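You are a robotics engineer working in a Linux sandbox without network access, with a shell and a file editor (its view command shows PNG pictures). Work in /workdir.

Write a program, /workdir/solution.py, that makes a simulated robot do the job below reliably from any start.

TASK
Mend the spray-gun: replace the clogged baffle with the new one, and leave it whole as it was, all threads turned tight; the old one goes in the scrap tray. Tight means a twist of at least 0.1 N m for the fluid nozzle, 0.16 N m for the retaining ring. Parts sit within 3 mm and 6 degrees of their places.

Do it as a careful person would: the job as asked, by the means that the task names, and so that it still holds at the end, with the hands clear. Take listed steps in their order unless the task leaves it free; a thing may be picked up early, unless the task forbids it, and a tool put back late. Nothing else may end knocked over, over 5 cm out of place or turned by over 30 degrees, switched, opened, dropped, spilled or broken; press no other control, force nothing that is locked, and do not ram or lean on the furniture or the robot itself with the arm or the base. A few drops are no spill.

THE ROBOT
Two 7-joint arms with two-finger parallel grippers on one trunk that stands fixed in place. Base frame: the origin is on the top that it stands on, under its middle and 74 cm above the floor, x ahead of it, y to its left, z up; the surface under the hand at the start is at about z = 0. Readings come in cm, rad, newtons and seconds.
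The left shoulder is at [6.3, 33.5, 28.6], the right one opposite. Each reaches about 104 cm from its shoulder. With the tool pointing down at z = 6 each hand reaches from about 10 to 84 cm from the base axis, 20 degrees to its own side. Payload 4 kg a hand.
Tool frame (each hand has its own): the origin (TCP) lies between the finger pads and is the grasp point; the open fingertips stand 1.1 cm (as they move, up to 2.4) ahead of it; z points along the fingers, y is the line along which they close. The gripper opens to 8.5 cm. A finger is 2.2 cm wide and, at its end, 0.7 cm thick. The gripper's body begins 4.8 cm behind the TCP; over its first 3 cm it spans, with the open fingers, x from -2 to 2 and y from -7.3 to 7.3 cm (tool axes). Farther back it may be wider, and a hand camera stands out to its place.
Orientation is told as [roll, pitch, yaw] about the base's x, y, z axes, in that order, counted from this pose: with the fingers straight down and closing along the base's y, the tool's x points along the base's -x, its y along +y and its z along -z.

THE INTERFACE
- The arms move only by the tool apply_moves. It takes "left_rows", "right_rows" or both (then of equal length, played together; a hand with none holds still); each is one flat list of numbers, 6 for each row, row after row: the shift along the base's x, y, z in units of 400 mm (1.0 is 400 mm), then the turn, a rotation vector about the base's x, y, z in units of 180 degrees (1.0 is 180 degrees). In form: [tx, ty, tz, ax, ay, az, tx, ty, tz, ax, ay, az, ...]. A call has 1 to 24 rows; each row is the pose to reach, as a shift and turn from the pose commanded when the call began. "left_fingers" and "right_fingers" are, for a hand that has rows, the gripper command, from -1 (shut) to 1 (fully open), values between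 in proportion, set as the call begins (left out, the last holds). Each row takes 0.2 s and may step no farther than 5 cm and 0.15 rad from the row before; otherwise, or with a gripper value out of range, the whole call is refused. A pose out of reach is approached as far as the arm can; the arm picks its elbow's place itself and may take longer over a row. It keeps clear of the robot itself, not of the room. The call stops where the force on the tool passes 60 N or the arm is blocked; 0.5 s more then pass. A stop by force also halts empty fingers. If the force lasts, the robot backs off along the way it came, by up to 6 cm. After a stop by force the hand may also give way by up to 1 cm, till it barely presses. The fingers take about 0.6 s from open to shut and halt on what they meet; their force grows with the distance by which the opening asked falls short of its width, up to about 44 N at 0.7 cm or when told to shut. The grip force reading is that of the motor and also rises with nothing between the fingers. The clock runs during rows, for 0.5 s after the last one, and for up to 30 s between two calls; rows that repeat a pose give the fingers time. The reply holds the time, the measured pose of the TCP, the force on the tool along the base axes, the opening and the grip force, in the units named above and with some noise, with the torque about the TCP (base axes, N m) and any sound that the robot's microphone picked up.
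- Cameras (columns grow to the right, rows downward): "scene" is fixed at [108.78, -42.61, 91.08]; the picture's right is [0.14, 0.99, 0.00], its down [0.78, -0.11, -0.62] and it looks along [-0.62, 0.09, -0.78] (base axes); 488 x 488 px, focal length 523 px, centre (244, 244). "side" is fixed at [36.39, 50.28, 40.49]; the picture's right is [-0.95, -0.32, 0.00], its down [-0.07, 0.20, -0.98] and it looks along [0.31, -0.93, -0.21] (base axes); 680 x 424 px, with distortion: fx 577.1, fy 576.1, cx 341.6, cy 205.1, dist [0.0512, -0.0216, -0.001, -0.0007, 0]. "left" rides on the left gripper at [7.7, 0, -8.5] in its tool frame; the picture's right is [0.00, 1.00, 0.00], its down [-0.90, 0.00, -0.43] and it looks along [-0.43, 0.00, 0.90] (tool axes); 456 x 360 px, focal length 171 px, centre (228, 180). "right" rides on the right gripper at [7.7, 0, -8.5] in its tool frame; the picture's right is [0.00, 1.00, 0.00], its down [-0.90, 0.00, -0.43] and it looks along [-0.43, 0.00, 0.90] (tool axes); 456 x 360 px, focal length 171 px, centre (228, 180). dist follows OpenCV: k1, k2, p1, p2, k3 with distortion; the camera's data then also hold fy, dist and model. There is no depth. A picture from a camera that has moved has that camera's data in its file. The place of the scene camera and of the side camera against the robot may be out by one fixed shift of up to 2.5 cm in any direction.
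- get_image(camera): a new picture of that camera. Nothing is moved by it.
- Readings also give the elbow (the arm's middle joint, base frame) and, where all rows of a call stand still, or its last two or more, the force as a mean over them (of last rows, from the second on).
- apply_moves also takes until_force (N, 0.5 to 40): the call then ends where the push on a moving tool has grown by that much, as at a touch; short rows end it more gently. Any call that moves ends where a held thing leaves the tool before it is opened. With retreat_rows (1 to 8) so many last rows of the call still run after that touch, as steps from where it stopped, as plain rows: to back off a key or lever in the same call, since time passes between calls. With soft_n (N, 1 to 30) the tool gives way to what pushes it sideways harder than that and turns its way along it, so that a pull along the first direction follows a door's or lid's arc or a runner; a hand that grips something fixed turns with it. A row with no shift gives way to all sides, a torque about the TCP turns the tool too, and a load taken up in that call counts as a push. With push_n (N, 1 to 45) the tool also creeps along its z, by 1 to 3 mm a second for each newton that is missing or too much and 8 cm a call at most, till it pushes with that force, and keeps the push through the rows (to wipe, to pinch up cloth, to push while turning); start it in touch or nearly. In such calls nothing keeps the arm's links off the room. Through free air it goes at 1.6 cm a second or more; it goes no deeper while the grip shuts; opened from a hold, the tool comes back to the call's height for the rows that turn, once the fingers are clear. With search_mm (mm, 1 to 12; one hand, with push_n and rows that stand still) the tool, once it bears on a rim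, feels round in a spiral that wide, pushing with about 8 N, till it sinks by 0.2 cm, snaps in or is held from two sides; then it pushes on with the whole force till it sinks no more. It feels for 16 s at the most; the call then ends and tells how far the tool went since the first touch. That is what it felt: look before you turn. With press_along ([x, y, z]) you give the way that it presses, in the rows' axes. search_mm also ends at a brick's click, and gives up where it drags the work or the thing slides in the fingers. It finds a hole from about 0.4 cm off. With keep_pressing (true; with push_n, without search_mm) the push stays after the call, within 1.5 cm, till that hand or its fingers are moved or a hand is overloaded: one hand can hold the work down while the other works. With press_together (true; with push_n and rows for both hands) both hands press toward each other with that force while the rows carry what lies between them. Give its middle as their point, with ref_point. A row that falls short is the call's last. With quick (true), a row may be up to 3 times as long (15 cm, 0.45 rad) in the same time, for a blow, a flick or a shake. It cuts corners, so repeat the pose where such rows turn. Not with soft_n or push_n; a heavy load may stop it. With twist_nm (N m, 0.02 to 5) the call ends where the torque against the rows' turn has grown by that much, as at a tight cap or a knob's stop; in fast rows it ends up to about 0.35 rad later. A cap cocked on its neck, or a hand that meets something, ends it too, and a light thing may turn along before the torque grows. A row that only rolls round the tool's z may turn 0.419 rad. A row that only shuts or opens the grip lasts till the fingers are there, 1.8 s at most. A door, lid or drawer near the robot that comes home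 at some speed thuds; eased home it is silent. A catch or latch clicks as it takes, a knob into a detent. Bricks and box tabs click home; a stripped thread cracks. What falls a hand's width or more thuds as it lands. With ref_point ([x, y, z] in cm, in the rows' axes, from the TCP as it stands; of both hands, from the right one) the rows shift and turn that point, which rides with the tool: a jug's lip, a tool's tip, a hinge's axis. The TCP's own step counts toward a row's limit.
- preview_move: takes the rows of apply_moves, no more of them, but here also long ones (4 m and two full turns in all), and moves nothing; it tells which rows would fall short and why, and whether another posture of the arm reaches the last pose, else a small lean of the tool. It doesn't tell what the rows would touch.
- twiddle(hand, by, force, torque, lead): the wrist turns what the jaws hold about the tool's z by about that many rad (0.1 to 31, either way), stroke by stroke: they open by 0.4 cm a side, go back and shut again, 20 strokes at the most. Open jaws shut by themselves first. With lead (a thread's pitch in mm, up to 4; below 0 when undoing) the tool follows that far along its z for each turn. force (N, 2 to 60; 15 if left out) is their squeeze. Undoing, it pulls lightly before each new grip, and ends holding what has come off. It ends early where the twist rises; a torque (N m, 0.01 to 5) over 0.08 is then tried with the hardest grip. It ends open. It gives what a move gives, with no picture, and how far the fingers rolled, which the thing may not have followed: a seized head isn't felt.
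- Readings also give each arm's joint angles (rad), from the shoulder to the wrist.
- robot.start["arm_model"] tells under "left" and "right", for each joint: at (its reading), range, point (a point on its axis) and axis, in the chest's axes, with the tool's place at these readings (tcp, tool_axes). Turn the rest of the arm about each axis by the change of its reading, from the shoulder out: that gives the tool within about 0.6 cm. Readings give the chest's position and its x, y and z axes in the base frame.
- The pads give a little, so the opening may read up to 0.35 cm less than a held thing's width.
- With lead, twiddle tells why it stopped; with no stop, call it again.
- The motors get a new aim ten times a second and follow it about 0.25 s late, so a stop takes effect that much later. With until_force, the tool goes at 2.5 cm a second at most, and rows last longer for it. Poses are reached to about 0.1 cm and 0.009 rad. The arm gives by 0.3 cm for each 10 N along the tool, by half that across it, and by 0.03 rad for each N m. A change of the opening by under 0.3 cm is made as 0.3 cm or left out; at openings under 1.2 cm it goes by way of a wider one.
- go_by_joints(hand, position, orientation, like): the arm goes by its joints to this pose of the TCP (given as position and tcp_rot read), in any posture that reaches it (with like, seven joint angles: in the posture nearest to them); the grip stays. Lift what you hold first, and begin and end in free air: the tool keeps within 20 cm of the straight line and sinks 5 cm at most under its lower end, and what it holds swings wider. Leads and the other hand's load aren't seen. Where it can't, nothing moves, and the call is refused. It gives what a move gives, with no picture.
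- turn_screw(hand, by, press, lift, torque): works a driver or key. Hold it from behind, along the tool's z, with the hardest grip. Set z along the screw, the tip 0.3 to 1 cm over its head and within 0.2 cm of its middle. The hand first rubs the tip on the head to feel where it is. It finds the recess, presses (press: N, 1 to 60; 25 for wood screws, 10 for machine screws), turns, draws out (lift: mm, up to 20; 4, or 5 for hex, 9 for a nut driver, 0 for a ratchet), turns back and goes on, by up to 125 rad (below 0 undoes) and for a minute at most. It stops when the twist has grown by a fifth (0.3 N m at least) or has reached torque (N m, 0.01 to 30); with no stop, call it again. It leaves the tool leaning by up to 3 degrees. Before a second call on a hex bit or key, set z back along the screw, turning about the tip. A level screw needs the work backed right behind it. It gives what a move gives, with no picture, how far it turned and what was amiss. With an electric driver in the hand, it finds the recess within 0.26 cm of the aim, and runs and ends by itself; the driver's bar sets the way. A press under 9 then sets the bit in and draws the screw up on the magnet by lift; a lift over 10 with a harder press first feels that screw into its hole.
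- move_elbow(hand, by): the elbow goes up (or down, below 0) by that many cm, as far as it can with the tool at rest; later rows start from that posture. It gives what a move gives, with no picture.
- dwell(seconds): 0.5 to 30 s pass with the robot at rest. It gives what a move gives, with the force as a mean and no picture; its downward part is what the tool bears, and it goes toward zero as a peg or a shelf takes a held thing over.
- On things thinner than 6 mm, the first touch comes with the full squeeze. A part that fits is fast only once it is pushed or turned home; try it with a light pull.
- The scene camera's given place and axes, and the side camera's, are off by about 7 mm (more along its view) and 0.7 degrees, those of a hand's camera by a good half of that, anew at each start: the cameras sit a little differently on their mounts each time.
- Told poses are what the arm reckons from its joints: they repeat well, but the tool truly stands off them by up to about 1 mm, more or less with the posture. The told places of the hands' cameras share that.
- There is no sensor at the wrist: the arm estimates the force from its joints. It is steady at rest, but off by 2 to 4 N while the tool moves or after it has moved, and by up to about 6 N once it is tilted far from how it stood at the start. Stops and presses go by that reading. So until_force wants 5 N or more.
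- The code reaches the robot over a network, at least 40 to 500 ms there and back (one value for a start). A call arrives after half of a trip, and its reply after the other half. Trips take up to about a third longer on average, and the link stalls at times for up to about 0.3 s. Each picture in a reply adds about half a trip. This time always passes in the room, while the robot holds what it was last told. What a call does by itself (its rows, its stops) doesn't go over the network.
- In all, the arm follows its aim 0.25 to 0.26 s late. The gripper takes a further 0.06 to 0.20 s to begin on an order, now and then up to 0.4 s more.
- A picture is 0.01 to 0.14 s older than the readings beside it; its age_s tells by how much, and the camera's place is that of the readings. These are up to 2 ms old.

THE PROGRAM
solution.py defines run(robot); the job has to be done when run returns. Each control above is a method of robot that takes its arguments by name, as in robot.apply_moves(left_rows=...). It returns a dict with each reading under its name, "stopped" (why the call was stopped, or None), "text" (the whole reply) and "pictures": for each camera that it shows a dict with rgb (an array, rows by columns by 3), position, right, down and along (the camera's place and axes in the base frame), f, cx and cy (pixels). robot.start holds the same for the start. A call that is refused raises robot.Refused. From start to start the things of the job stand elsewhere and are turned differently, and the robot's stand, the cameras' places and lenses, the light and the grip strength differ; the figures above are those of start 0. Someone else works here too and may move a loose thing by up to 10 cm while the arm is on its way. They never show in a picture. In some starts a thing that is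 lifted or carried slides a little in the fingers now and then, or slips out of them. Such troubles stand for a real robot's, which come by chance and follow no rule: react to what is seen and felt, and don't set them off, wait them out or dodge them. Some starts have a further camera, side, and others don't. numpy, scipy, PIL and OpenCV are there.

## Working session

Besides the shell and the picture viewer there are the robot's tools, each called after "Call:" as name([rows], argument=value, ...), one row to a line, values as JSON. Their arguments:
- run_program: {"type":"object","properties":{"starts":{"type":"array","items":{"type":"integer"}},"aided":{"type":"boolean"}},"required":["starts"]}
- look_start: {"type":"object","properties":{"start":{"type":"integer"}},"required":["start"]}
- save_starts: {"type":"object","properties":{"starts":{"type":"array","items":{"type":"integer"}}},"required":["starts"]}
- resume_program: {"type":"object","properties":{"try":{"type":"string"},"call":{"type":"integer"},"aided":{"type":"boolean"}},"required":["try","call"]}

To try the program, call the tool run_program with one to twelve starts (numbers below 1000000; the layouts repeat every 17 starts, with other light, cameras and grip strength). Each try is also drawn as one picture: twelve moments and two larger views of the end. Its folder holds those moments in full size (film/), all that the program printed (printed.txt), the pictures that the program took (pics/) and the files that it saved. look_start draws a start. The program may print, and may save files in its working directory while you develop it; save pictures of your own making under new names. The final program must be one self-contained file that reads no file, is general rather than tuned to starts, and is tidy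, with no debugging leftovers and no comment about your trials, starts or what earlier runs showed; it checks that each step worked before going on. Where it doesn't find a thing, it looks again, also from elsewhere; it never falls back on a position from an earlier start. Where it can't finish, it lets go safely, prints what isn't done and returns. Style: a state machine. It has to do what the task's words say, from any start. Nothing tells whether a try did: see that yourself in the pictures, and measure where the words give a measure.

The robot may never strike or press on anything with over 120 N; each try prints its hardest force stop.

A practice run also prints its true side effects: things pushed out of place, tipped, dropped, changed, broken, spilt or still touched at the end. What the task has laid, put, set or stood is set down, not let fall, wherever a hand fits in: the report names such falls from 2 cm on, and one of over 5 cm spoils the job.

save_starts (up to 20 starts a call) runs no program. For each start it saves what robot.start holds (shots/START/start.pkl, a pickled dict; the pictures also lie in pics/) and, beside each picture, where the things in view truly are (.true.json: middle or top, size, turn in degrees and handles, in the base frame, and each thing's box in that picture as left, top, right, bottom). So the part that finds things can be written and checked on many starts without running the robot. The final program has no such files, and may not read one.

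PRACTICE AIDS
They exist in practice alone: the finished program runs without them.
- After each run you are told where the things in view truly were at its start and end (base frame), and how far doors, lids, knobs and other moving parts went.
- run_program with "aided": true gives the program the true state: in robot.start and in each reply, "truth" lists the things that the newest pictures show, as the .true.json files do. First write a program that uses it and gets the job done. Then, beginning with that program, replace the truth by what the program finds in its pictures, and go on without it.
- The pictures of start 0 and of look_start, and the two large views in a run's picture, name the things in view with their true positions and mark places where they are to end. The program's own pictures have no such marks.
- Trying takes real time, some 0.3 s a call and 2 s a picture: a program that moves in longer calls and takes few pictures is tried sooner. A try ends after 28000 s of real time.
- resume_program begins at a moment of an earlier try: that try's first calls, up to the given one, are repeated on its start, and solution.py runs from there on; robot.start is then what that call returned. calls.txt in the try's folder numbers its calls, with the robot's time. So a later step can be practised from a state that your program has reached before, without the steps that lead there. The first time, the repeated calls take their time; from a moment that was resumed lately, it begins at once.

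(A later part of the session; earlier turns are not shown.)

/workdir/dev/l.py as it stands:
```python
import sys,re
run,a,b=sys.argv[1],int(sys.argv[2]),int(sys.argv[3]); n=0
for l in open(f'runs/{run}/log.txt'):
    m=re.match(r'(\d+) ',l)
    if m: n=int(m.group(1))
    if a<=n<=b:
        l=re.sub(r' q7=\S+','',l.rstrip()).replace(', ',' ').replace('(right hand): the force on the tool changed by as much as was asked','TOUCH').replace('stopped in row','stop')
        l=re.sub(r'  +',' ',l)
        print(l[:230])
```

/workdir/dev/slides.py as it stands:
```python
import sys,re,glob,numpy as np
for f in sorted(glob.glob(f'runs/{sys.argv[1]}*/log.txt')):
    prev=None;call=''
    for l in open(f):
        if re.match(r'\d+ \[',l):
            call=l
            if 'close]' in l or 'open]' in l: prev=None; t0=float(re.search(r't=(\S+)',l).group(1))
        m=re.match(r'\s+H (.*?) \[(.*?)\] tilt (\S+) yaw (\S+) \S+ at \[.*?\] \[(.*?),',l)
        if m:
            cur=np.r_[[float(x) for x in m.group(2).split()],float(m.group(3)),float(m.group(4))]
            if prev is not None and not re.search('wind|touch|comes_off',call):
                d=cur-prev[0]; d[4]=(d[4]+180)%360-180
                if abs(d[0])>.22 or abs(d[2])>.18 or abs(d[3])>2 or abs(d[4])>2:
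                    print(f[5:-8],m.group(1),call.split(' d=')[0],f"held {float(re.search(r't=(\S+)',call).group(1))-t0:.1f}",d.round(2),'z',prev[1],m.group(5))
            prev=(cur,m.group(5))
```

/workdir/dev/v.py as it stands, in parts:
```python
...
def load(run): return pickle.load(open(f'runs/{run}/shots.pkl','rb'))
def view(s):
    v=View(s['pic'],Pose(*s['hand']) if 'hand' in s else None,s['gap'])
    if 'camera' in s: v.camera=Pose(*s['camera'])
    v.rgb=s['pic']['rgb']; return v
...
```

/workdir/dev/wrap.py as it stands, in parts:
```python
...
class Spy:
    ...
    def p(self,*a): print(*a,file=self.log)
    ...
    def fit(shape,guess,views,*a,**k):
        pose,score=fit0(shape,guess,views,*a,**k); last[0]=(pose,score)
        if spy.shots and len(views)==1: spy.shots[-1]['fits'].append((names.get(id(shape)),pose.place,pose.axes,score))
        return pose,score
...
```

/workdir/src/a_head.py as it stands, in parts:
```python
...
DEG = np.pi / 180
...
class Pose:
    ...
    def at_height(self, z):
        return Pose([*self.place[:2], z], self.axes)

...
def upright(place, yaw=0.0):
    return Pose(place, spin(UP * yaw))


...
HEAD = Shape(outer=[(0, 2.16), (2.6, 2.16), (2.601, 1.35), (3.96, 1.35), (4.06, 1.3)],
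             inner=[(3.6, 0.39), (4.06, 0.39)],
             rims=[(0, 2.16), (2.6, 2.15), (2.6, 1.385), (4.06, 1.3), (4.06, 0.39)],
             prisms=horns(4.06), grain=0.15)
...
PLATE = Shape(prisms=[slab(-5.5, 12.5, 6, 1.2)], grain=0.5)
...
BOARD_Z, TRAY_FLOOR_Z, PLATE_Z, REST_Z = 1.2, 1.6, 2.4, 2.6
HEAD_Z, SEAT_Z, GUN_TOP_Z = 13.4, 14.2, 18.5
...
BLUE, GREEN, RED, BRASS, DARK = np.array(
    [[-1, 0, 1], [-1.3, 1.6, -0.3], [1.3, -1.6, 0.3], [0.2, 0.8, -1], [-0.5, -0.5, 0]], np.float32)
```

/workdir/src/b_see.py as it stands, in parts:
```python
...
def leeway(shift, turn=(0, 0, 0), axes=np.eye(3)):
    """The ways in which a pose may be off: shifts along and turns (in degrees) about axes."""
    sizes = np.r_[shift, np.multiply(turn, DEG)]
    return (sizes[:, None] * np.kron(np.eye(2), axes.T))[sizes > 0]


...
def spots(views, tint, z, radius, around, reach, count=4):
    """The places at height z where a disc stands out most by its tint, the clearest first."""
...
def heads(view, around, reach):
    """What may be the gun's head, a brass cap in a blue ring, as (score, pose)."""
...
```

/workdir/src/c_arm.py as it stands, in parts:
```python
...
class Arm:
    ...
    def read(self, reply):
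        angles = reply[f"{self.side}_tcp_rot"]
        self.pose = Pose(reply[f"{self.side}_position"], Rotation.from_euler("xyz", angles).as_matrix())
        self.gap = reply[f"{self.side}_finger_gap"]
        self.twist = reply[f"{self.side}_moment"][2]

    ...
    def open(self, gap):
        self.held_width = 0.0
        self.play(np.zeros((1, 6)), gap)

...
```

```bash
cd /workdir && grep -B4 -A3 "left the tool" runs/005_start0/printed.txt | cut -c1-260; echo ----; grep -B8 -A4 "left the tool" runs/008_start7/log.txt | cut -c1-260; python dev/l.py 010_start7 203 212
```

```text
   T {'name': 'air cap', 'centre': [54.1, -37.1, 16.8], 'size': [3.2, 3.2, 3.3], 'yaw': 135.0, 'tilt': 0, 'foot_top_z': [15.2, 18.5]}
[pull] t=37.6 p=[54.06, -37.06, 16.5] e=[-0.005, -0.003, -0.38] F=[-0.7, -3.4, -1.4] M=[0.0, -0.27, -0.09] gap=4.33 gf=43.3 q7=3.067 stop=None []
[lift] t=38.8 p=[54.01, -36.98, 22.25] e=[-0.012, 0.003, -0.38] F=[2.9, 0.0, -30.3] M=[-0.22, 0.19, -0.05] gap=4.33 gf=44.0 q7=3.049 stop=None []
   T {'name': 'retaining ring', 'centre': [53.8, -36.9, 19.1], 'size': [4.4, 4.4, 2.6], 'yaw': 101.0, 'tilt': 12, 'foot_top_z': [17.2, 21.0]}
[stroke] t=40.1 p=[54.1, -37.0, 22.77] e=[-0.008, -0.003, -0.45] F=[-1.5, 0.4, 0.8] M=[0.04, -0.3, 0.03] gap=0.0 gf=34.4 q7=3.014 stop=stopped in row 1 (right hand): the held thing left the tool; the commanded pose is now the measured one ['stopped in row 1 (r
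[] t=41.7 p=[55.49, -21.44, 22.99] e=[-0.004, 0.004, -0.452] F=[-0.3, -0.8, -0.3] M=[0.14, -0.26, -0.03] gap=0.0 gf=34.3 q7=2.74 stop=None []
[] t=43.5 p=[55.59, -21.69, 4.79] e=[0.002, -0.003, -0.452] F=[-1.9, -0.5, 0.8] M=[-0.04, -0.36, 0.04] gap=0.0 gf=34.3 q7=2.876 stop=None []
[down] t=45.9 p=[55.52, -21.68, 3.57] e=[0.0, -0.002, -0.451] F=[-1.5, 0.2, 1.0] M=[0.1, -0.28, 0.05] gap=0.0 gf=34.3 q7=2.887 stop=stopped in row 7 (right hand): the force on the tool changed by as much as was asked; the commanded pose now lies on the row's l
----
      H fluid nozzle [ 0.02  0.16 -2.47] tilt 3 yaw -90 -165.0 z [15.1, 19.4]
171 pic 59 down fluid nozzle
172 [roll -240] t=276.0 p=[54.08, -37.15, 19.64] yaw=44.9 F=[2.3, 0.9, 0.2] Mz=0.1 gap=1.64 gf=42.7 q7=-1.506
      MOVED new baffle [54.1, -37.0, 14.7] 1.0 -> [54.0, -36.9, 14.7] -1.0 tilt 0
      H fluid nozzle [ 0.2   0.16 -2.64] tilt 1 yaw -90 -45.0 z [14.8, 19.1]
173 [fingers 3.0] t=277.2 p=[54.05, -37.1, 19.61] yaw=45.0 F=[2.3, 0.6, 1.1] Mz=0.09 gap=3.04 gf=0.0 q7=-1.504
      MOVED fluid nozzle [54.1, -36.9, 17.0] -45.0 -> [54.1, -37.0, 15.8] -44.0 tilt 0
174 [roll 300] t=282.5 p=[54.04, -37.11, 19.62] yaw=344.9 F=[2.6, -0.1, 1.5] Mz=0.07 gap=3.04 gf=0.0 q7=2.147
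175 [fingers 0] t=284.4 p=[54.13, -37.05, 20.25] yaw=344.9 F=[2.8, -0.5, 1.1] Mz=0.05 gap=0.0 gf=31.1 q7=2.15 stopped in row 1 (right hand): the held thing left the tool; the commanded pose is now the measured one
176 [roll -300] t=289.3 p=[54.21, -36.97, 20.39] yaw=44.5 F=[1.3, -0.4, 3.5] Mz=0.06 gap=0.0 gf=30.9 q7=-1.496
      H fluid nozzle [-0.11  0.07 -4.59] tilt 0 yaw -142 -97.0 z [13.7, 17.9]
177 pic 60 lost
178 [move] t=291.2 p=[54.15, -36.89, 26.98] yaw=44.4 F=[2.9, 0.1, -0.5] Mz=0.05 gap=8.48 gf=0.2 q7=-1.566
203 pic 34 right
 SIGHT air cap True score 1.50 [ 33.59 -19.8 2.81] yaw 135.9 tilt 0 tint [-0.06 0.17 -0.01 0.44 0.28] true [33.4 -19.7 2.9] yaw 137.0 tilt 0
204 [grip] t=430.9 d=[ 0.05 0.16 -4.51] 0 p=[33.63 -19.79 4.29] e=[ 0.1 0.1 -134.1] F=[0.3 0.3 1.8] Mz=0.23 gap=4.24
205 pic 35 right
 SIGHT air cap True score 1.66 [ 33.57 -19.87 2.81] yaw 135.9 tilt 0 tint [-0.08 0.16 -0. 0.62 0.48] true [33.4 -19.7 2.9] yaw 137.0 tilt 0
206 [grip/take/close] t=432.8 d=[0. 0. 0.] 0 p=[33.62 -19.79 4.3] e=[ 0.1 0.1 -134.1] F=[0.2 0.7 2.3] Mz=0.23 gap=2.67
== LIFT air cap
207 [lift] t=434.9 d=[0. 0. 2.] -0 p=[33.57 -19.81 6.36] e=[ 0.1 0.2 -134.1] F=[2.1 0.9 0.5] Mz=-0.06 gap=2.67
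 H air cap [ 0.04 -0.2 -1.46] tilt 0 yaw -89 137.0 at [33.4 -19.7] [3.2 6.5]
== MOUNT air cap
208 [mount/travel/move] t=436.6 d=[ 0. 0. 17.18] -0 p=[33.6 -19.84 19.18] e=[ 0. 0.3 -134.1] F=[1.8 -0.1 0.7] Mz=0.03 gap=0.0 stop 5 (right hand): the held thing left the tool; the commanded pose is now the
 H air cap [ -0.86 -4.82 -16.59] tilt 97 yaw 45 -89.0 at [30.8 -15.8] [0.7 4.5]
== SEARCH air cap
209 [search/open] t=438.0 d=[0. 0. 0.] 0 p=[33.62 -19.83 19.18] e=[ -0.1 0.2 -134.1] F=[1.6 -0.1 0.7] Mz=0.03 gap=4.2
 MOVED air cap [30.8 -15.8 2.6] -89.0 -> [30.7 -15.9 2.6] -61.0 tilt 98
210 [search/move] t=439.3 d=[0. 0. 7.32] 0 p=[33.54 -19.8 26.49] e=[ -0.1 0.3 -134. ] F=[1.4 -1.1 0.0] Mz=0.06 gap=4.2
211 [search/open] t=440.7 d=[0. 0. 0.] 0 p=[33.59 -19.85 26.5] e=[ -0.1 0.2 -134.1] F=[1.2 0.4 0.7] Mz=0.08 gap=8.53
212 pic 36 right
```

View /workdir/runs/010_start6/film.png

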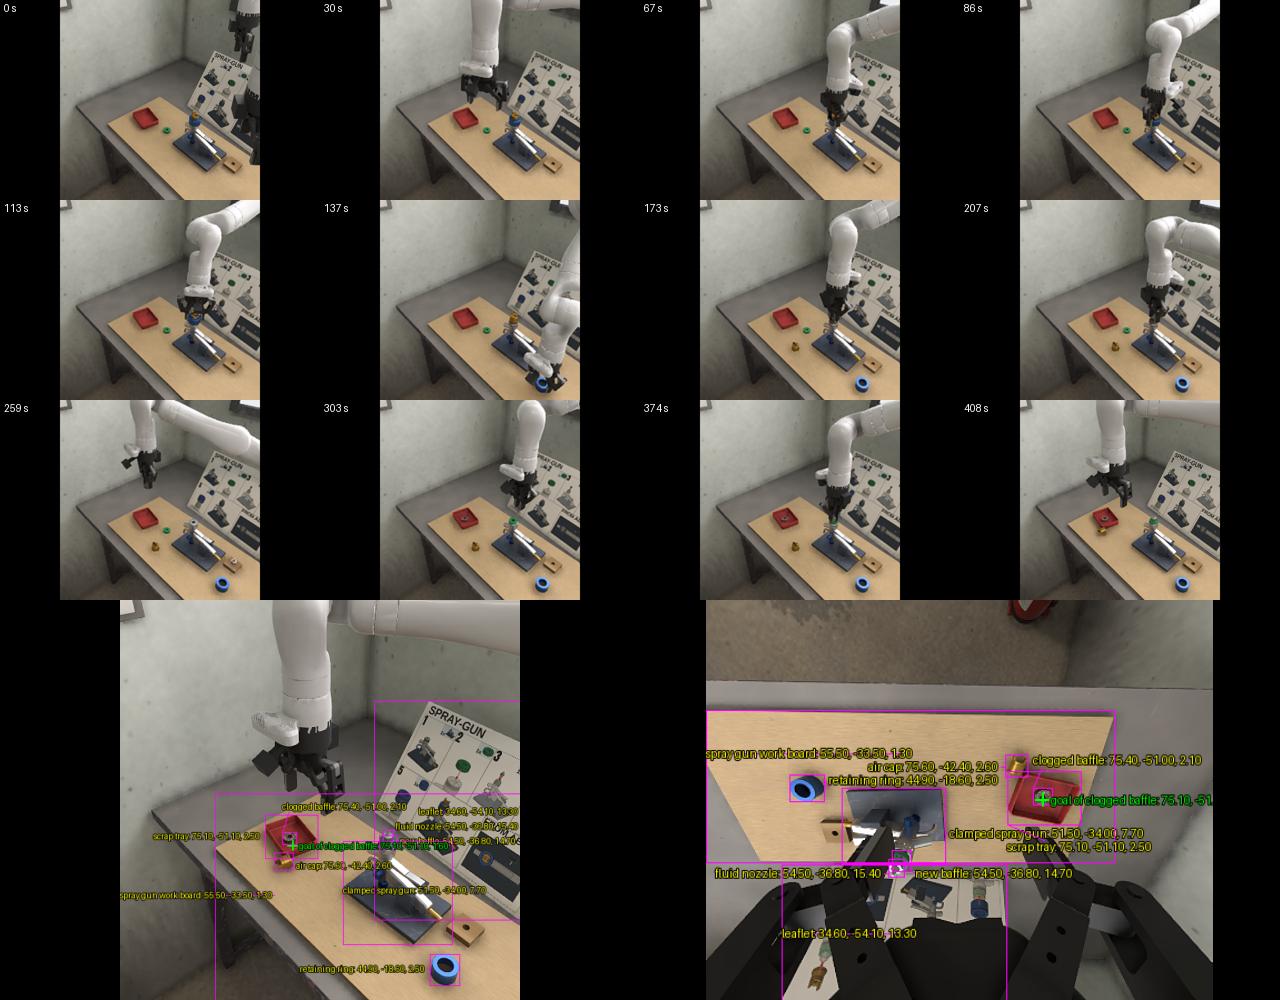

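```bash
cd /workdir && for s in 7 9; do echo "== $s"; grep -B1 "H air cap" runs/008_start$s/log.txt | cut -c1-150 | grep -v "^--" | head -34; done; python dev/slides.py 008 | head -30
```

```text
== 7
63 [move] t=110.8 p=[54.19, -37.1, 20.88] yaw=225.0 F=[1.8, 1.5, 0.8] Mz=-0.04 gap=2.67 gf=43.5 q7=0.356
      H air cap [-0.01 -0.14 -1.48] tilt 0 yaw -88 137.0 z [17.7, 21.0]
65 [move] t=112.3 p=[54.16, -37.11, 22.03] yaw=225.0 F=[2.2, 0.4, -0.4] Mz=-0.08 gap=2.67 gf=43.0 q7=0.368
      H air cap [-0.04 -0.12 -1.43] tilt 0 yaw -88 137.0 z [18.9, 22.2]
66 [move] t=114.5 p=[48.39, -17.35, 21.99] yaw=225.0 F=[0.8, -1.6, 0.1] Mz=0.1 gap=2.67 gf=42.7 q7=-0.068
      H air cap [ 0.02 -0.1  -1.49] tilt 0 yaw -88 137.0 z [18.8, 22.2]
68 [move] t=117.0 p=[48.33, -17.28, 5.25] yaw=225.0 F=[3.0, -1.1, 1.4] Mz=0.08 gap=2.67 gf=42.8 q7=-0.262
      H air cap [-0.03 -0.22 -1.45] tilt 0 yaw -88 137.0 z [2.1, 5.4]
70 [down] t=119.6 p=[48.42, -17.38, 4.33] yaw=224.9 F=[3.2, 0.8, 1.9] Mz=0.15 gap=2.67 gf=42.8 q7=-0.283 stopped in row 7 (right hand): the force on t
      H air cap [-0.04 -0.21 -1.43] tilt 0 yaw -88 137.0 z [1.2, 4.5]
== 9
56 [move] t=91.7 p=[54.16, -37.11, 20.85] yaw=224.7 F=[1.2, -1.6, 0.8] Mz=0.06 gap=2.67 gf=48.7 q7=0.37
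      H air cap [ 0.04 -0.05 -1.45] tilt 0 yaw -90 135.0 z [17.8, 21.1]
58 [move] t=92.9 p=[54.15, -37.14, 22.03] yaw=224.8 F=[0.2, -1.4, 0.5] Mz=0.07 gap=2.67 gf=48.7 q7=0.372
      H air cap [ 0.01 -0.07 -1.43] tilt 0 yaw -90 135.0 z [19.0, 22.3]
59 [move] t=95.1 p=[48.44, -17.29, 21.94] yaw=225.2 F=[0.6, -1.9, 0.6] Mz=0.04 gap=2.67 gf=49.0 q7=-0.047
      H air cap [ 0.04 -0.02 -1.44] tilt 0 yaw -89 136.0 z [18.9, 22.2]
61 [move] t=97.2 p=[48.48, -17.31, 5.28] yaw=225.2 F=[0.5, -1.5, -0.3] Mz=0.01 gap=2.67 gf=48.6 q7=-0.258
      H air cap [ 0.05 -0.07 -1.38] tilt 0 yaw -89 136.0 z [2.2, 5.5]
63 [down] t=99.5 p=[48.46, -17.28, 4.27] yaw=225.2 F=[1.1, -1.4, 1.3] Mz=0.15 gap=2.67 gf=49.5 q7=-0.269 stopped in row 7 (right hand): the force on t
      H air cap [ 0.06 -0.03 -1.37] tilt 0 yaw -89 136.0 z [1.2, 4.5]
218 [move] t=332.9 p=[48.41, -17.22, 6.84] yaw=225.1 F=[1.8, -2.8, 0.6] Mz=-0.01 gap=2.67 gf=48.4 q7=0.941
      H air cap [-0.01 -0.02 -1.44] tilt 0 yaw -89 136.0 z [3.8, 7.1]
220 [move] t=335.1 p=[48.4, -17.16, 23.06] yaw=225.1 F=[1.2, -1.5, -1.5] Mz=-0.01 gap=2.65 gf=48.9 q7=0.764
      H air cap [ 0.03  0.03 -1.36] tilt 0 yaw -83 142.0 z [20.0, 23.3]
221 [move] t=337.1 p=[54.11, -37.18, 22.91] yaw=225.1 F=[1.7, -1.3, 1.7] Mz=0.18 gap=2.65 gf=48.7 q7=1.229
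      H air cap [-0.05 -0.06 -1.41] tilt 0 yaw -83 142.0 z [19.8, 23.2]
223 [move] t=338.3 p=[54.11, -37.08, 21.09] yaw=225.1 F=[2.0, -3.7, 0.9] Mz=0.06 gap=2.65 gf=48.7 q7=1.237
      H air cap [ 0.02  0.01 -1.39] tilt 0 yaw -83 142.0 z [18.0, 21.3]
225 [down] t=342.2 p=[54.11, -37.15, 18.25] yaw=225.1 F=[-1.0, -2.8, 0.4] Mz=0.08 gap=2.65 gf=48.8 q7=1.269 stopped in row 14 (right hand): the force 
      H air cap [-0.03 -0.04 -1.45] tilt 0 yaw -83 142.0 z [15.2, 18.5]
```

```bash
cd /workdir && grep -B3 "MOVED clamped" runs/010_start*/log.txt | sed 's/runs.010_//; s/.log.txt//; s/ q7=[^ ]*//; s/(right hand): the force on the tool changed by as much as was asked/TOUCH/' | cut -c1-210
```

```text
start6-      MOVED air cap [54.4, -37.0, 16.8] 135.0 -> [54.6, -36.8, 16.8] 137.0 tilt 0
start6-      MOVED fluid nozzle [54.3, -37.0, 15.4] 136.0 -> [54.6, -36.8, 15.4] 137.0 tilt 0
start6-      H retaining ring [ 0.17  0.05 -1.36] tilt 0 yaw -76 -169.0 at [54.6, -36.8] [13.8, 16.4]
start6:      MOVED clamped spray gun [51.4, -34.1, 7.7] 136.0 -> [51.6, -34.0, 7.7] 137.0 tilt 0
```

```bash
cd /workdir && python dev/v.py 180 1.35 010_start2:0 010_start3:0 010_start4:0 010_start5:0 010_start6:0 010_start7:0
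```

```text
(no output)
```

View /workdir/view/a.png

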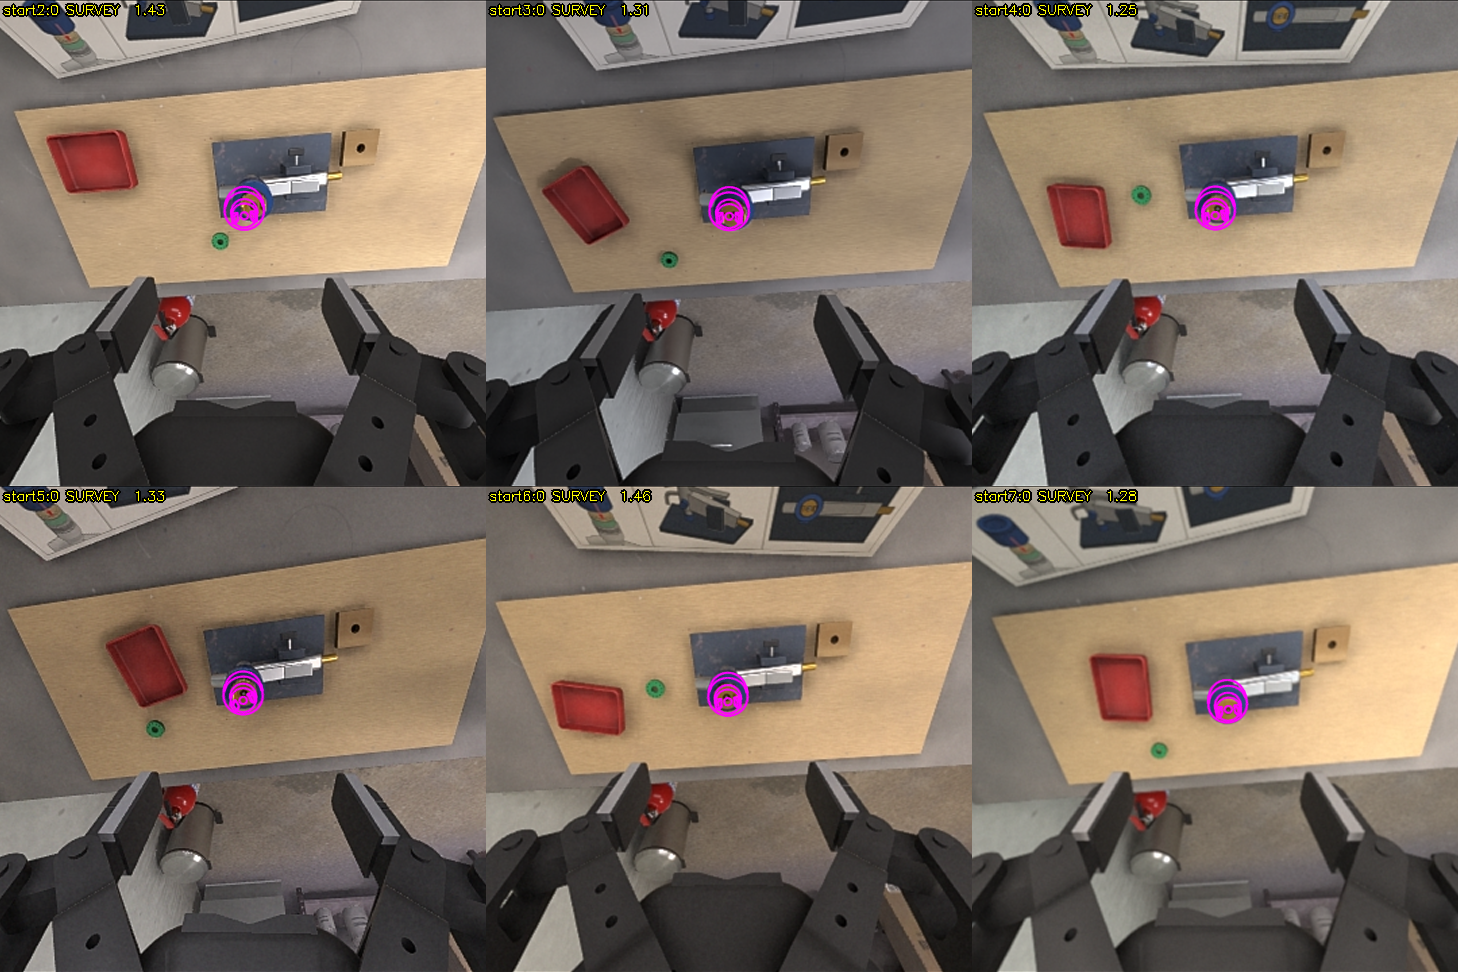

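```bash
cd /workdir && python dev/l.py 010_start6 18 40 | cut -c1-170; python dev/l.py 010_start3 1 12 | cut -c1-170
```

```text
18 [survey/move] t=45.5 d=[-0.77 -0.75 -3.77] -2 p=[55.78 -35.66 17.43] e=[ 0. 0. 45.7] F=[1.2 -1.2 0.9] Mz=0.04 gap=8.51
19 pic 7 right
 CAL (array([ 54.11 -37.07 16.4 ]) np.float64(0.2938449406267897)) [ 0.09 0.42 -0.68] [ 0.09 -0.08 0.09] [-7.69 0.01 8.38] [-0.07 0.07 0. ]
 NOTICE nozzle rest True (array([ 39.5 -27.54 1.2 ]) 45)
 NOTICE scrap tray True (array([ 75.16 -50.99 1.2 ]) 123) true [75.0 -51.1 2.5] yaw -57.0 tilt 0
 NOTICE new baffle True (array([ 64.86 -44.36 1.2 ]) 0) true [64.9 -44.5 1.7] yaw 109.0 tilt 0
== NEXT_PART
== GRIP retaining ring
20 [grip/travel/move] t=60.8 d=[-0.46 -0.39 2.67] -16 p=[55.4 -36.06 20.2] e=[ 0. -0.1 29.1] F=[1.7 -1.0 1.8] Mz=0.07 gap=6.05
21 pic 8 right
 SIGHT retaining ring True score 1.21 [ 54.11 -37.07 14.7 ] yaw 134.9 tilt 0 tint [ 0.79 0.25 -0.02 0.42 1.18] true [54.1 -37.1 14.7] yaw 135.0 tilt 0
22 [grip/move] t=61.8 d=[-0.39 -0.3 0.09] -1 p=[54.97 -36.36 20.23] e=[ 0. 0. 28.2] F=[-0.4 0.0 -1.0] Mz=0.07 gap=6.05
23 [grip] t=64.2 d=[-0.26 -0.21 -4.42] -1 p=[54.71 -36.58 15.82] e=[ 0. 0.1 27.6] F=[1.4 -0.9 1.7] Mz=0.2 gap=6.0
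24 pic 9 right
 SIGHT retaining ring True score 1.21 [ 54.14 -37.03 14.7 ] yaw 134.9 tilt 0 tint [ 0.89 0.35 -0.04 0.21 1.01] true [54.1 -37.1 14.7] yaw 135.0 tilt 0
25 [grip/take/move] t=65.1 d=[-0.15 -0.11 0.05] 0 p=[54.55 -36.75 15.93] e=[ 0. 0. 27.6] F=[1.3 -1.4 1.3] Mz=0.13 gap=6.05
26 [grip/take/close] t=66.8 d=[0. 0. 0.] 0 p=[54.59 -36.8 15.82] e=[-0.1 0. 27.6] F=[3.2 -3.2 0.3] Mz=0.16 gap=4.35
== UNSCREW retaining ring
27 [unscrew/wind/roll] t=71.7 d=[0. 0. 0.1] 299 p=[54.43 -37.21 15.93] e=[ 0. -0.6 -33.5] F=[-4.3 -9.1 -1.4] Mz=0.02 gap=4.32
 H retaining ring [-0.26 -0.04 -1.13] tilt 0 yaw 103 69.0 at [54.2 -37.1] [13.5 16.1]
28 [unscrew/wind/open] t=73.5 d=[0. 0. 0.] 0 p=[54.44 -37.22 15.93] e=[ 0.1 -0.6 -33.3] F=[1.4 -0.4 1.3] Mz=-0.01 gap=5.73
29 [unscrew/wind/roll] t=78.2 d=[0. 0. 0.] -300 p=[54.62 -36.66 15.98] e=[-0.3 -0.1 26.8] F=[-0.2 -0.4 1.0] Mz=0.16 gap=5.73
30 [unscrew/wind/close] t=79.7 d=[0. 0. 0.] 0 p=[54.63 -36.82 15.97] e=[-0.4 0. 26.7] F=[5.1 -2.9 0.4] Mz=0.07 gap=4.4
31 [unscrew/wind/roll] t=84.7 d=[0. 0. 0.1] 300 p=[54.58 -37.22 16.03] e=[ -0.1 -0.7 -33.3] F=[-0.2 -10.3 -1.8] Mz=0.02 gap=4.4
 H retaining ring [-0.4 -0.11 -1.13] tilt 0 yaw 42 9.0 at [54.2 -37.1] [13.6 16.2]
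32 [unscrew/wind/open] t=86.5 d=[0. 0. 0.] 0 p=[54.58 -37.22 16.04] e=[ 0. -0.7 -33. ] F=[2.0 -2.0 -0.9] Mz=0.0 gap=5.79
33 [unscrew/wind/roll] t=91.5 d=[0. 0. 0.] -300 p=[54.53 -36.71 16.0] e=[-0.2 0. 26.5] F=[1.8 -0.7 0.8] Mz=0.19 gap=5.79
34 [unscrew/wind/close] t=93.1 d=[0. 0. 0.] 0 p=[54.61 -36.84 16.16] e=[-0.3 0. 26.6] F=[1.4 -4.9 2.5] Mz=0.1 gap=4.35
35 [unscrew/wind/roll] t=97.9 d=[0. 0. 0.1] 300 p=[54.54 -37.18 16.22] e=[ -0.1 -0.8 -33.5] F=[-3.1 -6.8 1.9] Mz=0.04 gap=4.35
 H retaining ring [-0.32 0.02 -1.22] tilt 0 yaw -17 -50.0 at [54.3 -37.0] [13.7 16.3]
36 [unscrew/wind/open] t=100.1 d=[0. 0. 0.] 0 p=[54.54 -37.18 16.23] e=[ 0. -0.8 -33.2] F=[0.8 -1.3 1.3] Mz=0.06 gap=5.76
37 [unscrew/wind/roll] t=104.9 d=[0. 0. 0.] -300 p=[54.54 -36.69 16.18] e=[-0.2 0. 26.5] F=[2.2 -0.1 -0.1] Mz=0.21 gap=5.76
38 [unscrew/wind/close] t=106.5 d=[0. 0. 0.] 0 p=[54.61 -36.84 16.17] e=[-0.4 0. 26.5] F=[4.0 -5.1 0.9] Mz=0.27 gap=4.32
39 [unscrew/wind/roll] t=110.3 d=[0. 0. 0.08] 241 p=[54.29 -37.25 16.28] e=[ -0.1 -0.9 -92.6] F=[-5.8 -9.6 0.8] Mz=0.16 gap=4.32
 H retaining ring [-0.27 0.1 -1.18] tilt 1 yaw -77 -170.0 at [54.4 -37.0] [13.8 16.4]
40 [unscrew/comes_off] t=112.8 d=[0. 0. 0.91] -0 p=[54.36 -37.13 16.81] e=[ 0.1 -0.2 -92.5] F=[-4.2 -8.0 -4.0] Mz=0.12 gap=4.32
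 H retaining ring [-0.33 0.02 -1.11] tilt 0 yaw -76 -169.0 at [54.4 -36.8] [14.4 17.0]
1 [find_gun/move] t=7.9 d=[-0.88 31.36 0. ] 0 p=[35.96 24.0 39.28] e=[-0.1 0. 0.1] F=[-0.6 -0.7 0.4] Mz=-0.02 gap=8.53
== SURVEY
2 [survey/move] t=10.6 d=[ 22.75 -4.07 -13.12] 40 p=[54.53 -37.05 31.87] e=[ 0. -0.1 40. ] F=[0.7 1.3 0.1] Mz=0.06 gap=8.53
3 pic 0 right
4 [survey/move] t=13.4 d=[-0.04 0.09 0.04] -0 p=[54.47 -37.03 32.04] e=[-0.1 -0.2 40. ] F=[0.8 1.1 -0.1] Mz=0.1 gap=8.53
== FIND_GUN
5 [find_gun/move] t=22.7 d=[-0.88 31.36 0. ] 0 p=[35.16 55.35 39.28] e=[-0.1 0. 0. ] F=[0.5 -1.5 0.9] Mz=0.01 gap=8.53
== SURVEY
6 [survey/move] t=23.5 d=[ 22.75 -4.07 -13.12] 40 p=[54.59 -37.04 31.93] e=[-0.1 -0.2 40. ] F=[1.0 1.6 0.0] Mz=0.08 gap=8.53 right hand out of reach approached as far as 
7 pic 1 right
8 [survey/move] t=26.4 d=[0. 0. 0.07] -0 p=[54.59 -37.04 31.94] e=[-0.1 -0.2 40. ] F=[1.1 1.6 0.0] Mz=0.1 gap=8.53
== FIND_GUN
9 [find_gun/move] t=32.8 d=[-0.88 31.36 0. ] 0 p=[34.86 63.15 39.14] e=[-0.2 -0.2 0.2] F=[-0.7 -0.6 1.3] Mz=-0.06 gap=8.53 left hand out of reach approached as far as the
== SURVEY
10 [survey/move] t=33.6 d=[ 22.75 -4.07 -13.12] 40 p=[54.71 -37.03 31.81] e=[-0.1 -0.2 40. ] F=[0.4 1.7 1.3] Mz=0.02 gap=8.53 right hand out of reach approached as far as
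11 pic 2 right
12 [survey/move] t=36.6 d=[0. 0. 0.19] -0 p=[54.68 -36.97 31.96] e=[-0.1 -0.1 40. ] F=[0.9 1.6 0.3] Mz=0.05 gap=8.53
== FIND_GUN
```

```bash
cd /workdir && cat > dev/q2.py <<'E'
exec(open('dev/v.py').read().split("if __name__")[0])
for n in (0,1,2,3,4,5,6,7,9,11,12,14):
    S=load(f'010_start{n}'); s=S[0]; v=view(s); c=np.array(s['truth']['retaining ring']['centre'])
    t=time.time()
    out=[]
    for tint,z,r in ((BLUE,HEAD_Z+1.8,2.2),(-BLUE,HEAD_Z+4,1.2),(BRASS,HEAD_Z+4,1.2)):
        out.append(np.array([np.linalg.norm(p[:2]-c[:2]) for p in spots([v],tint,z,r,c,25,4)]).round(1))
    print(n,*out,[(round(a,2),round(np.linalg.norm(p.place[:2]-c[:2]),1)) for a,p in heads(v,c,25) if a>.2],round(time.time()-t,1))
E
python dev/q2.py
```

```text
0 [ 3.2 15.   7.1  3.4] [ 0.6 16.2 18.8 15. ] [ 0.4 16.4  3.3  3.5] [(np.float64(0.53), np.float64(17.3))] 1.8
1 [ 3.4  7.6 14.2 15. ] [ 0.6 15.4 17.3  9. ] [ 0.3 15.4  3.6  8.9] [(np.float64(0.27), np.float64(14.7)), (np.float64(1.61), np.float64(0.1))] 1.8
2 [25.   3.8  7.5 15.5] [ 0.9 15.6 21.4 17.8] [ 0.6 15.6  8.7  2.9] [(np.float64(1.77), np.float64(0.4))] 1.6
3 [16.   2.6  8.  14.2] [ 0.4 15.2 21.  17.2] [ 0.1  9.2 15.1  3.5] [(np.float64(1.54), np.float64(0.2))] 1.5
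4 [ 3.7  8.  16.4 13.7] [ 0.7 14.9 20.8 17.2] [ 0.4 14.9  9.1  3.7] [(np.float64(1.48), np.float64(0.2))] 1.5
5 [ 3.3 17.3  8.1 13.9] [ 0.6 15.  17.3 20.9] [ 0.3 15.   9.5  3.6] [(np.float64(0.26), np.float64(14.3))] 1.6
6 [ 3.7  8.  15.9 13.2] [ 0.7 14.5 17.  20.3] [ 0.4 14.7  9.   3.7] [(np.float64(0.35), np.float64(14.3)), (np.float64(1.43), np.float64(0.3))] 1.7
7 [ 2.6 15.6  7.9  3.3] [ 0.6 14.8 20.4 17. ] [ 0.4 25.1  9.2  3.4] [(np.float64(1.28), np.float64(0.1))] 1.7
9 [ 9.3  2.7 10.6 12. ] [ 0.4 12.8 14.7 16.5] [ 0.3 12.8  3.5 10.4] [(np.float64(1.51), np.float64(0.0))] 1.7
11 [17.9  2.6 23.1  7.5] [ 0.6 15.8 21.6 18. ] [ 0.4  8.8 16.  10.1] [(np.float64(1.42), np.float64(0.0))] 1.5
12 [ 2.6 24.3 16.6  7.9] [ 0.4 14.8 20.6 16.3] [0.4 3.3 3.6 9.2] [(np.float64(1.09), np.float64(0.0)), (np.float64(1.05), np.float64(0.0))] 1.6
14 [15.5  8.   3.4 13.8] [ 0.4 14.7 17.2 20.5] [ 0.1 14.9  9.5  3.5] [] 1.7
```

```bash
cd /workdir && python dev/l.py 010_start6 1 18 | cut -c1-230; grep -h "out of reach\|short" runs/010_start{0,1,6,7,9,11,12,14}/log.txt | cut -c1-250
```

```text
1 [find_gun/move] t=8.0 d=[-9.18 32.35 0. ] 0 p=[35.9 23.98 34.05] e=[-0.2 0. 0. ] F=[1.1 0.5 0.2] Mz=0.09 gap=8.51
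== SURVEY
2 [survey/move] t=10.0 d=[14.81 12. -4.57] 41 p=[54.13 -36.75 31.95] e=[ 0.1 0.2 41.1] F=[1.4 -1.1 0.8] Mz=0.01 gap=8.51
3 pic 0 right
4 [survey/move] t=12.6 d=[-0. 0.04 0.02] -0 p=[54.08 -36.8 31.98] e=[ 0. 0. 41.] F=[1.2 -1.4 0.8] Mz=0.01 gap=8.51
== FIND_GUN
5 [find_gun/move] t=21.2 d=[-9.18 32.35 0. ] 0 p=[26.82 56.39 34.06] e=[-0.3 -0.1 0. ] F=[-0.3 -0.6 -0.3] Mz=-0.01 gap=8.51
== SURVEY
6 [survey/move] t=23.2 d=[14.81 12. -4.57] 41 p=[68.91 -24.76 27.37] e=[ 0.2 0.6 82.4] F=[2.3 -1.1 0.9] Mz=0.1 gap=8.51
7 pic 1 right
8 [survey/move] t=30.2 d=[-3.87 -3.73 1.39] 168 p=[65.07 -28.48 28.86] e=[ 0. -0.1 -110.1] F=[1.3 -0.9 -0.4] Mz=0.22 gap=8.51
9 pic 2 right
10 [survey/move] t=33.5 d=[-3.76 -2.52 -9.06] 81 p=[61.27 -31.03 19.73] e=[ -0.1 -0.1 -28.8] F=[1.7 -1.3 0.9] Mz=0.01 gap=8.51
11 pic 3 right
12 [survey/move] t=37.0 d=[-2.26 -1.81 0.68] -96 p=[59.06 -32.81 20.42] e=[ -0.3 0. -125.2] F=[1.5 -0.8 -0.6] Mz=0.02 gap=8.51
13 pic 4 right
14 [survey/move] t=40.7 d=[-1.49 -1.23 0.47] -94 p=[57.57 -34.1 21.01] e=[ 0. 0.2 140.8] F=[1.8 -0.7 -0.4] Mz=-0.11 gap=8.51
15 pic 5 right
16 [survey/move] t=44.2 d=[-0.98 -0.89 0.3 ] -93 p=[56.54 -34.94 21.22] e=[-0.1 0. 47.8] F=[3.5 0.4 -0.8] Mz=0.19 gap=8.51
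17 pic 6 right
18 [survey/move] t=45.5 d=[-0.77 -0.75 -3.77] -2 p=[55.78 -35.66 17.43] e=[ 0. 0. 45.7] F=[1.2 -1.2 0.9] Mz=0.04 gap=8.51
122 [scrap/travel/move] t=259.0 d=[ 20.65 -14.3   -0.02] -15 p=[73.0, -49.48, 23.43] e=[   0.2    0.2 -148.1] F=[1.6, -1.7, -0.1] Mz=0.13 gap=3.2 q7=0.794 right hand out of reach, approached as far as the arm can: row 9 (row 9: joint 4 at its en
131 [grip/travel/move] t=269.4 d=[ 0.    0.   19.34] 0 p=[75.22, -50.81, 16.05] e=[   0.4    0.4 -149.9] F=[1.3, -1.1, -0.7] Mz=0.01 gap=4.77 q7=0.775 right hand out of reach, approached as far as the arm can: row 5 (row 5: joint 4 at its en
6 [survey/move] t=24.6 d=[18.25  3.18 -9.93] 37 p=[75.16, -37.49, 22.41] e=[-0.1 -0.1 72.8] F=[0.2, 0.7, -1.4] Mz=-0.02 gap=8.52 q7=-1.798 right hand out of reach, approached as far as the arm can: row 8 (row 8: joint 4 at its en
```

```bash
cd /workdir && for s in 0 1 11 12 9; do echo "== $s"; awk '/== MOUNT air cap/{f=1} f' runs/010_start$s/log.txt | grep "air cap\|HOLD\|^==" | grep -v "== NEXT" | sed 's/tint.*true/true/' | cut -c1-120 | head -16; done
```

```text
== 0
== MOUNT air cap
      H air cap [-0.07  0.04 -1.45] tilt 0 yaw -90 137.0 at [33.5, -20.0] [20.5, 23.8]
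      H air cap [ 0.01  0.07 -1.4 ] tilt 1 yaw -90 135.0 at [52.4, -38.9] [19.7, 23.1]
   HOLD mid [ 0.01 -0.04 -1.49] lean [-0.95  0.12] yaw -89.7 score 1.90
      H air cap [ 0.01  0.14 -1.4 ] tilt 0 yaw -90 135.0 at [54.2, -37.0] [18.1, 21.4]
      H air cap [-0.01  0.1  -1.46] tilt 0 yaw -90 135.0 at [54.2, -37.1] [15.2, 18.5]
   SIGHT air cap True score 1.74 [ 54.13 -37.    16.81] yaw 135.7 tilt 0 true [54.2, -37.1, 16.8] yaw 135.0 tilt 0
== GRIP retaining ring
== LIFT retaining ring
== MOUNT retaining ring
   HOLD mid [ 0.02 -0.04 -1.26] lean [-1.19 -0.28] yaw 109.9 score 2.18
   SIGHT air cap True score 1.55 [ 54.14 -37.    16.81] yaw 136.7 tilt 0 true [54.2, -37.1, 16.8] yaw 135.0 tilt 0
      MOVED air cap [54.2, -37.1, 16.8] 135.0 -> [54.2, -37.1, 16.8] 131.0 tilt 0
== TIGHTEN retaining ring
== INSPECT retaining ring
      MOVED air cap [54.3, -37.0, 16.8] 131.0 -> [54.3, -37.0, 16.8] 136.0 tilt 0
== 1
== MOUNT air cap
      H air cap [-0.05  0.03 -1.52] tilt 0 yaw -89 136.0 at [33.7, -18.6] [20.4, 23.7]
      H air cap [ 0.03  0.04 -1.45] tilt 0 yaw -81 144.0 at [52.4, -38.8] [19.6, 23.0]
   HOLD mid [ 0.02 -0.02 -1.49] lean [-0.82  0.33] yaw 98.7 score 1.65
      H air cap [ 0.04  0.02 -1.48] tilt 0 yaw -81 134.0 at [54.2, -36.9] [18.0, 21.4]
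      H air cap [-0.02  0.03 -1.4 ] tilt 0 yaw -81 134.0 at [54.2, -37.0] [15.2, 18.5]
   SIGHT air cap True score 1.63 [ 54.13 -37.    16.81] yaw -46.3 tilt 0 true [54.2, -37.0, 16.8] yaw 134.0 tilt 0
== GRIP retaining ring
== LIFT retaining ring
== MOUNT retaining ring
   HOLD mid [ 0.    0.   -1.26] lean [-1.1   0.05] yaw -71.8 score 1.98
   SIGHT air cap True score 1.15 [ 54.15 -37.    16.81] yaw -45.6 tilt 0 true [54.2, -37.0, 16.8] yaw 134.0 tilt 0
== TIGHTEN retaining ring
== INSPECT retaining ring
== 11
== MOUNT air cap
      H air cap [ 0.02  0.04 -1.48] tilt 0 yaw -92 106.0 at [65.4, -43.5] [20.3, 23.6]
      H air cap [-0.01  0.04 -1.46] tilt 0 yaw -91 134.0 at [52.5, -38.6] [19.7, 23.0]
   HOLD mid [-0.01  0.   -1.5 ] lean [-0.37  0.11] yaw -89.7 score 1.77
      H air cap [ 0.06  0.02 -1.47] tilt 0 yaw -91 131.0 at [54.0, -37.1] [18.0, 21.4]
      H air cap [ 0.01  0.06 -1.43] tilt 0 yaw -91 131.0 at [54.1, -37.1] [15.2, 18.5]
   SIGHT air cap True score 1.87 [ 54.09 -37.09  16.81] yaw 131.4 tilt 0 true [54.1, -37.1, 16.8] yaw 131.0 tilt 0
== GRIP retaining ring
== LIFT retaining ring
== MOUNT retaining ring
   HOLD mid [-0.04  0.   -1.27] lean [-0.8  -0.17] yaw 106.7 score 2.33
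   SIGHT air cap True score 1.36 [ 54.09 -37.02  16.81] yaw 131.7 tilt 0 true [54.1, -37.1, 16.8] yaw 131.0 tilt 0
== TIGHTEN retaining ring
== INSPECT retaining ring
== 12
== MOUNT air cap
      H air cap [ 0.04  0.01 -1.45] tilt 0 yaw -89 136.0 at [35.0, -18.8] [20.4, 23.7]
      H air cap [ 0.04 -0.04 -1.52] tilt 0 yaw -88 137.0 at [52.3, -38.8] [19.7, 23.0]
   HOLD mid [ 0.1   0.02 -1.62] lean [-2.    0.36] yaw -90.2 score 1.46
      H air cap [ 0.07  0.   -1.53] tilt 1 yaw -89 136.0 at [54.3, -37.0] [18.2, 21.5]
      H air cap [ 0.07  0.   -1.51] tilt 1 yaw -89 136.0 at [54.3, -37.0] [16.3, 19.6]
      H air cap [ 0.06  0.02 -1.5 ] tilt 0 yaw -89 136.0 at [54.2, -37.2] [16.8, 20.1]
      H air cap [ 0.05  0.02 -1.41] tilt 0 yaw -89 136.0 at [54.2, -37.2] [15.2, 18.5]
   SIGHT air cap True score 1.39 [ 54.17 -37.15  16.81] yaw 135.1 tilt 0 true [54.2, -37.2, 16.8] yaw 136.0 tilt 0
== GRIP retaining ring
== LIFT retaining ring
== MOUNT retaining ring
   HOLD mid [-0.03 -0.01 -1.33] lean [-1.66  0.12] yaw 108.8 score 1.86
   SIGHT air cap True score 1.03 [ 54.2  -37.17  16.81] yaw 135.4 tilt 0 true [54.2, -37.2, 16.8] yaw 136.0 tilt 0
== TIGHTEN retaining ring
== INSPECT retaining ring
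== 9
== MOUNT air cap
      H air cap [-0.09 -0.03 -1.51] tilt 0 yaw -89 137.0 at [68.9, -34.1] [20.4, 23.7]
      H air cap [-0.04 -0.04 -1.46] tilt 0 yaw -89 136.0 at [52.2, -38.9] [19.7, 23.1]
   HOLD mid [ 0.04 -0.02 -1.56] lean [0.59 0.36] yaw -87.4 score 1.89
      H air cap [-0.03  0.02 -1.46] tilt 1 yaw -90 132.0 at [54.5, -36.8] [18.1, 21.5]
      H air cap [ 0.   -0.03 -1.5 ] tilt 1 yaw -90 132.0 at [54.4, -36.8] [16.3, 19.6]
      H air cap [-0.04 -0.01 -1.49] tilt 0 yaw -90 132.0 at [54.3, -37.0] [16.8, 20.1]
      H air cap [-0.01  0.04 -1.48] tilt 0 yaw -90 132.0 at [54.3, -36.9] [16.3, 19.6]
      H air cap [-0.03 -0.01 -1.44] tilt 1 yaw -89 132.0 at [54.5, -36.8] [16.8, 20.2]
      H air cap [-0.06 -0.05 -1.49] tilt 1 yaw -89 132.0 at [54.5, -36.8] [16.3, 19.6]
      H air cap [-0.04 -0.05 -1.48] tilt 0 yaw -90 132.0 at [54.5, -36.8] [16.8, 20.1]
      H air cap [-0.09 -0.03 -1.49] tilt 0 yaw -90 132.0 at [54.5, -36.8] [16.3, 19.6]
      H air cap [-0.04 -0.   -1.5 ] tilt 1 yaw -90 132.0 at [54.4, -36.7] [16.7, 20.1]
      H air cap [-0.07 -0.   -1.49] tilt 1 yaw -90 132.0 at [54.4, -36.7] [16.3, 19.6]
      H air cap [-0.06  0.02 -1.47] tilt 0 yaw -90 132.0 at [54.2, -37.1] [16.7, 20.1]
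      H air cap [-0.05  0.01 -1.41] tilt 0 yaw -90 132.0 at [54.2, -37.0] [15.2, 18.5]
```

```bash
cd /workdir && cat > dev/q3.py <<'E'
exec(open('dev/v.py').read().split("if __name__")[0])
for n in (0,1,6,7,9,11,12,14):
    S=load(f'010_start{n}'); ss=[s for s in S if s['tag'].startswith('SURVEY')][-7:]
    vs=[view(s) for s in ss]; c=np.array(ss[0]['truth']['retaining ring']['centre'])
    g=upright(c,130*DEG).at_height(HEAD_Z)
    one=[fit(HEAD,g,[v],leeway((.2,.2,0),(0,0,8)))[0].yaw/DEG-135 for v in vs]
    t=time.time(); j=fit(HEAD,g,vs[2:6],leeway((.2,.2,0),(0,0,8))); dt=time.time()-t
    pl=fit(PLATE,upright(j[0].place,130*DEG).at_height(BOARD_Z),vs,leeway((0,0,0),(0,0,20)))[0].yaw/DEG-135
    ins=[(round(fit(HEAD,g,[view(s)],leeway((.2,.2,0),(0,0,8)))[0].yaw/DEG,1),s['truth']['air cap']['yaw']) for s in S if s['tag'].startswith('INSPECT') and 'hand' in s]
    print(n,np.array(one).round(1),'joint',round(j[0].yaw/DEG-135,1),round(j[1],2),round(dt,2),'plate',round(pl,1),ins)
E
python dev/q3.py; grep -rn "preview" dev/*.py | head -3; grep -rhi "fall short\|would" runs/00*/printed.txt | head -5 | cut -c1-400
```

```text
0 [ 0.2 -1.7  0.4 -1.5 -0.1 -1.7  0.4] joint -0.4 1.48 0.34 plate 0.0 [(np.float64(129.8), 131.0), (np.float64(135.5), 136.0)]
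1 [ 0.9 -3.3 -1.5  0.4  0.5 -1.2 -1.1] joint -0.1 1.39 0.3 plate -0.2 [(np.float64(133.7), 134.0)]
6 [-1.4 -0.4 -0.1 -0.5  0.1  1.7  0.1] joint -0.4 1.63 0.35 plate 0.3 []
7 [-0.4 -5.1 -0.2 -1.2 -2.  -2.8 -1.5] joint -1.2 1.28 0.33 plate -0.8 []
9 [ 1.4 -2.7  1.  -3.6 -0.9 -0.9 -1.5] joint -1.3 1.54 0.34 plate 0.1 []
11 [-3.8 -3.3 -0.3 -0.3 -1.5  1.7 -0.4] joint -1.2 1.34 0.34 plate 0.2 [(np.float64(131.5), 131.0)]
12 [ 2.3 -1.9 -1.6 -1.  -1.3  2.5 -0.9] joint -1.3 1.13 0.33 plate 0.2 [(np.float64(135.5), 136.0)]
14 [-7.7 -1.2 -2.8 -1.2  0.9 -0.6 -1.2] joint -0.4 1.52 0.34 plate -0.1 []
```

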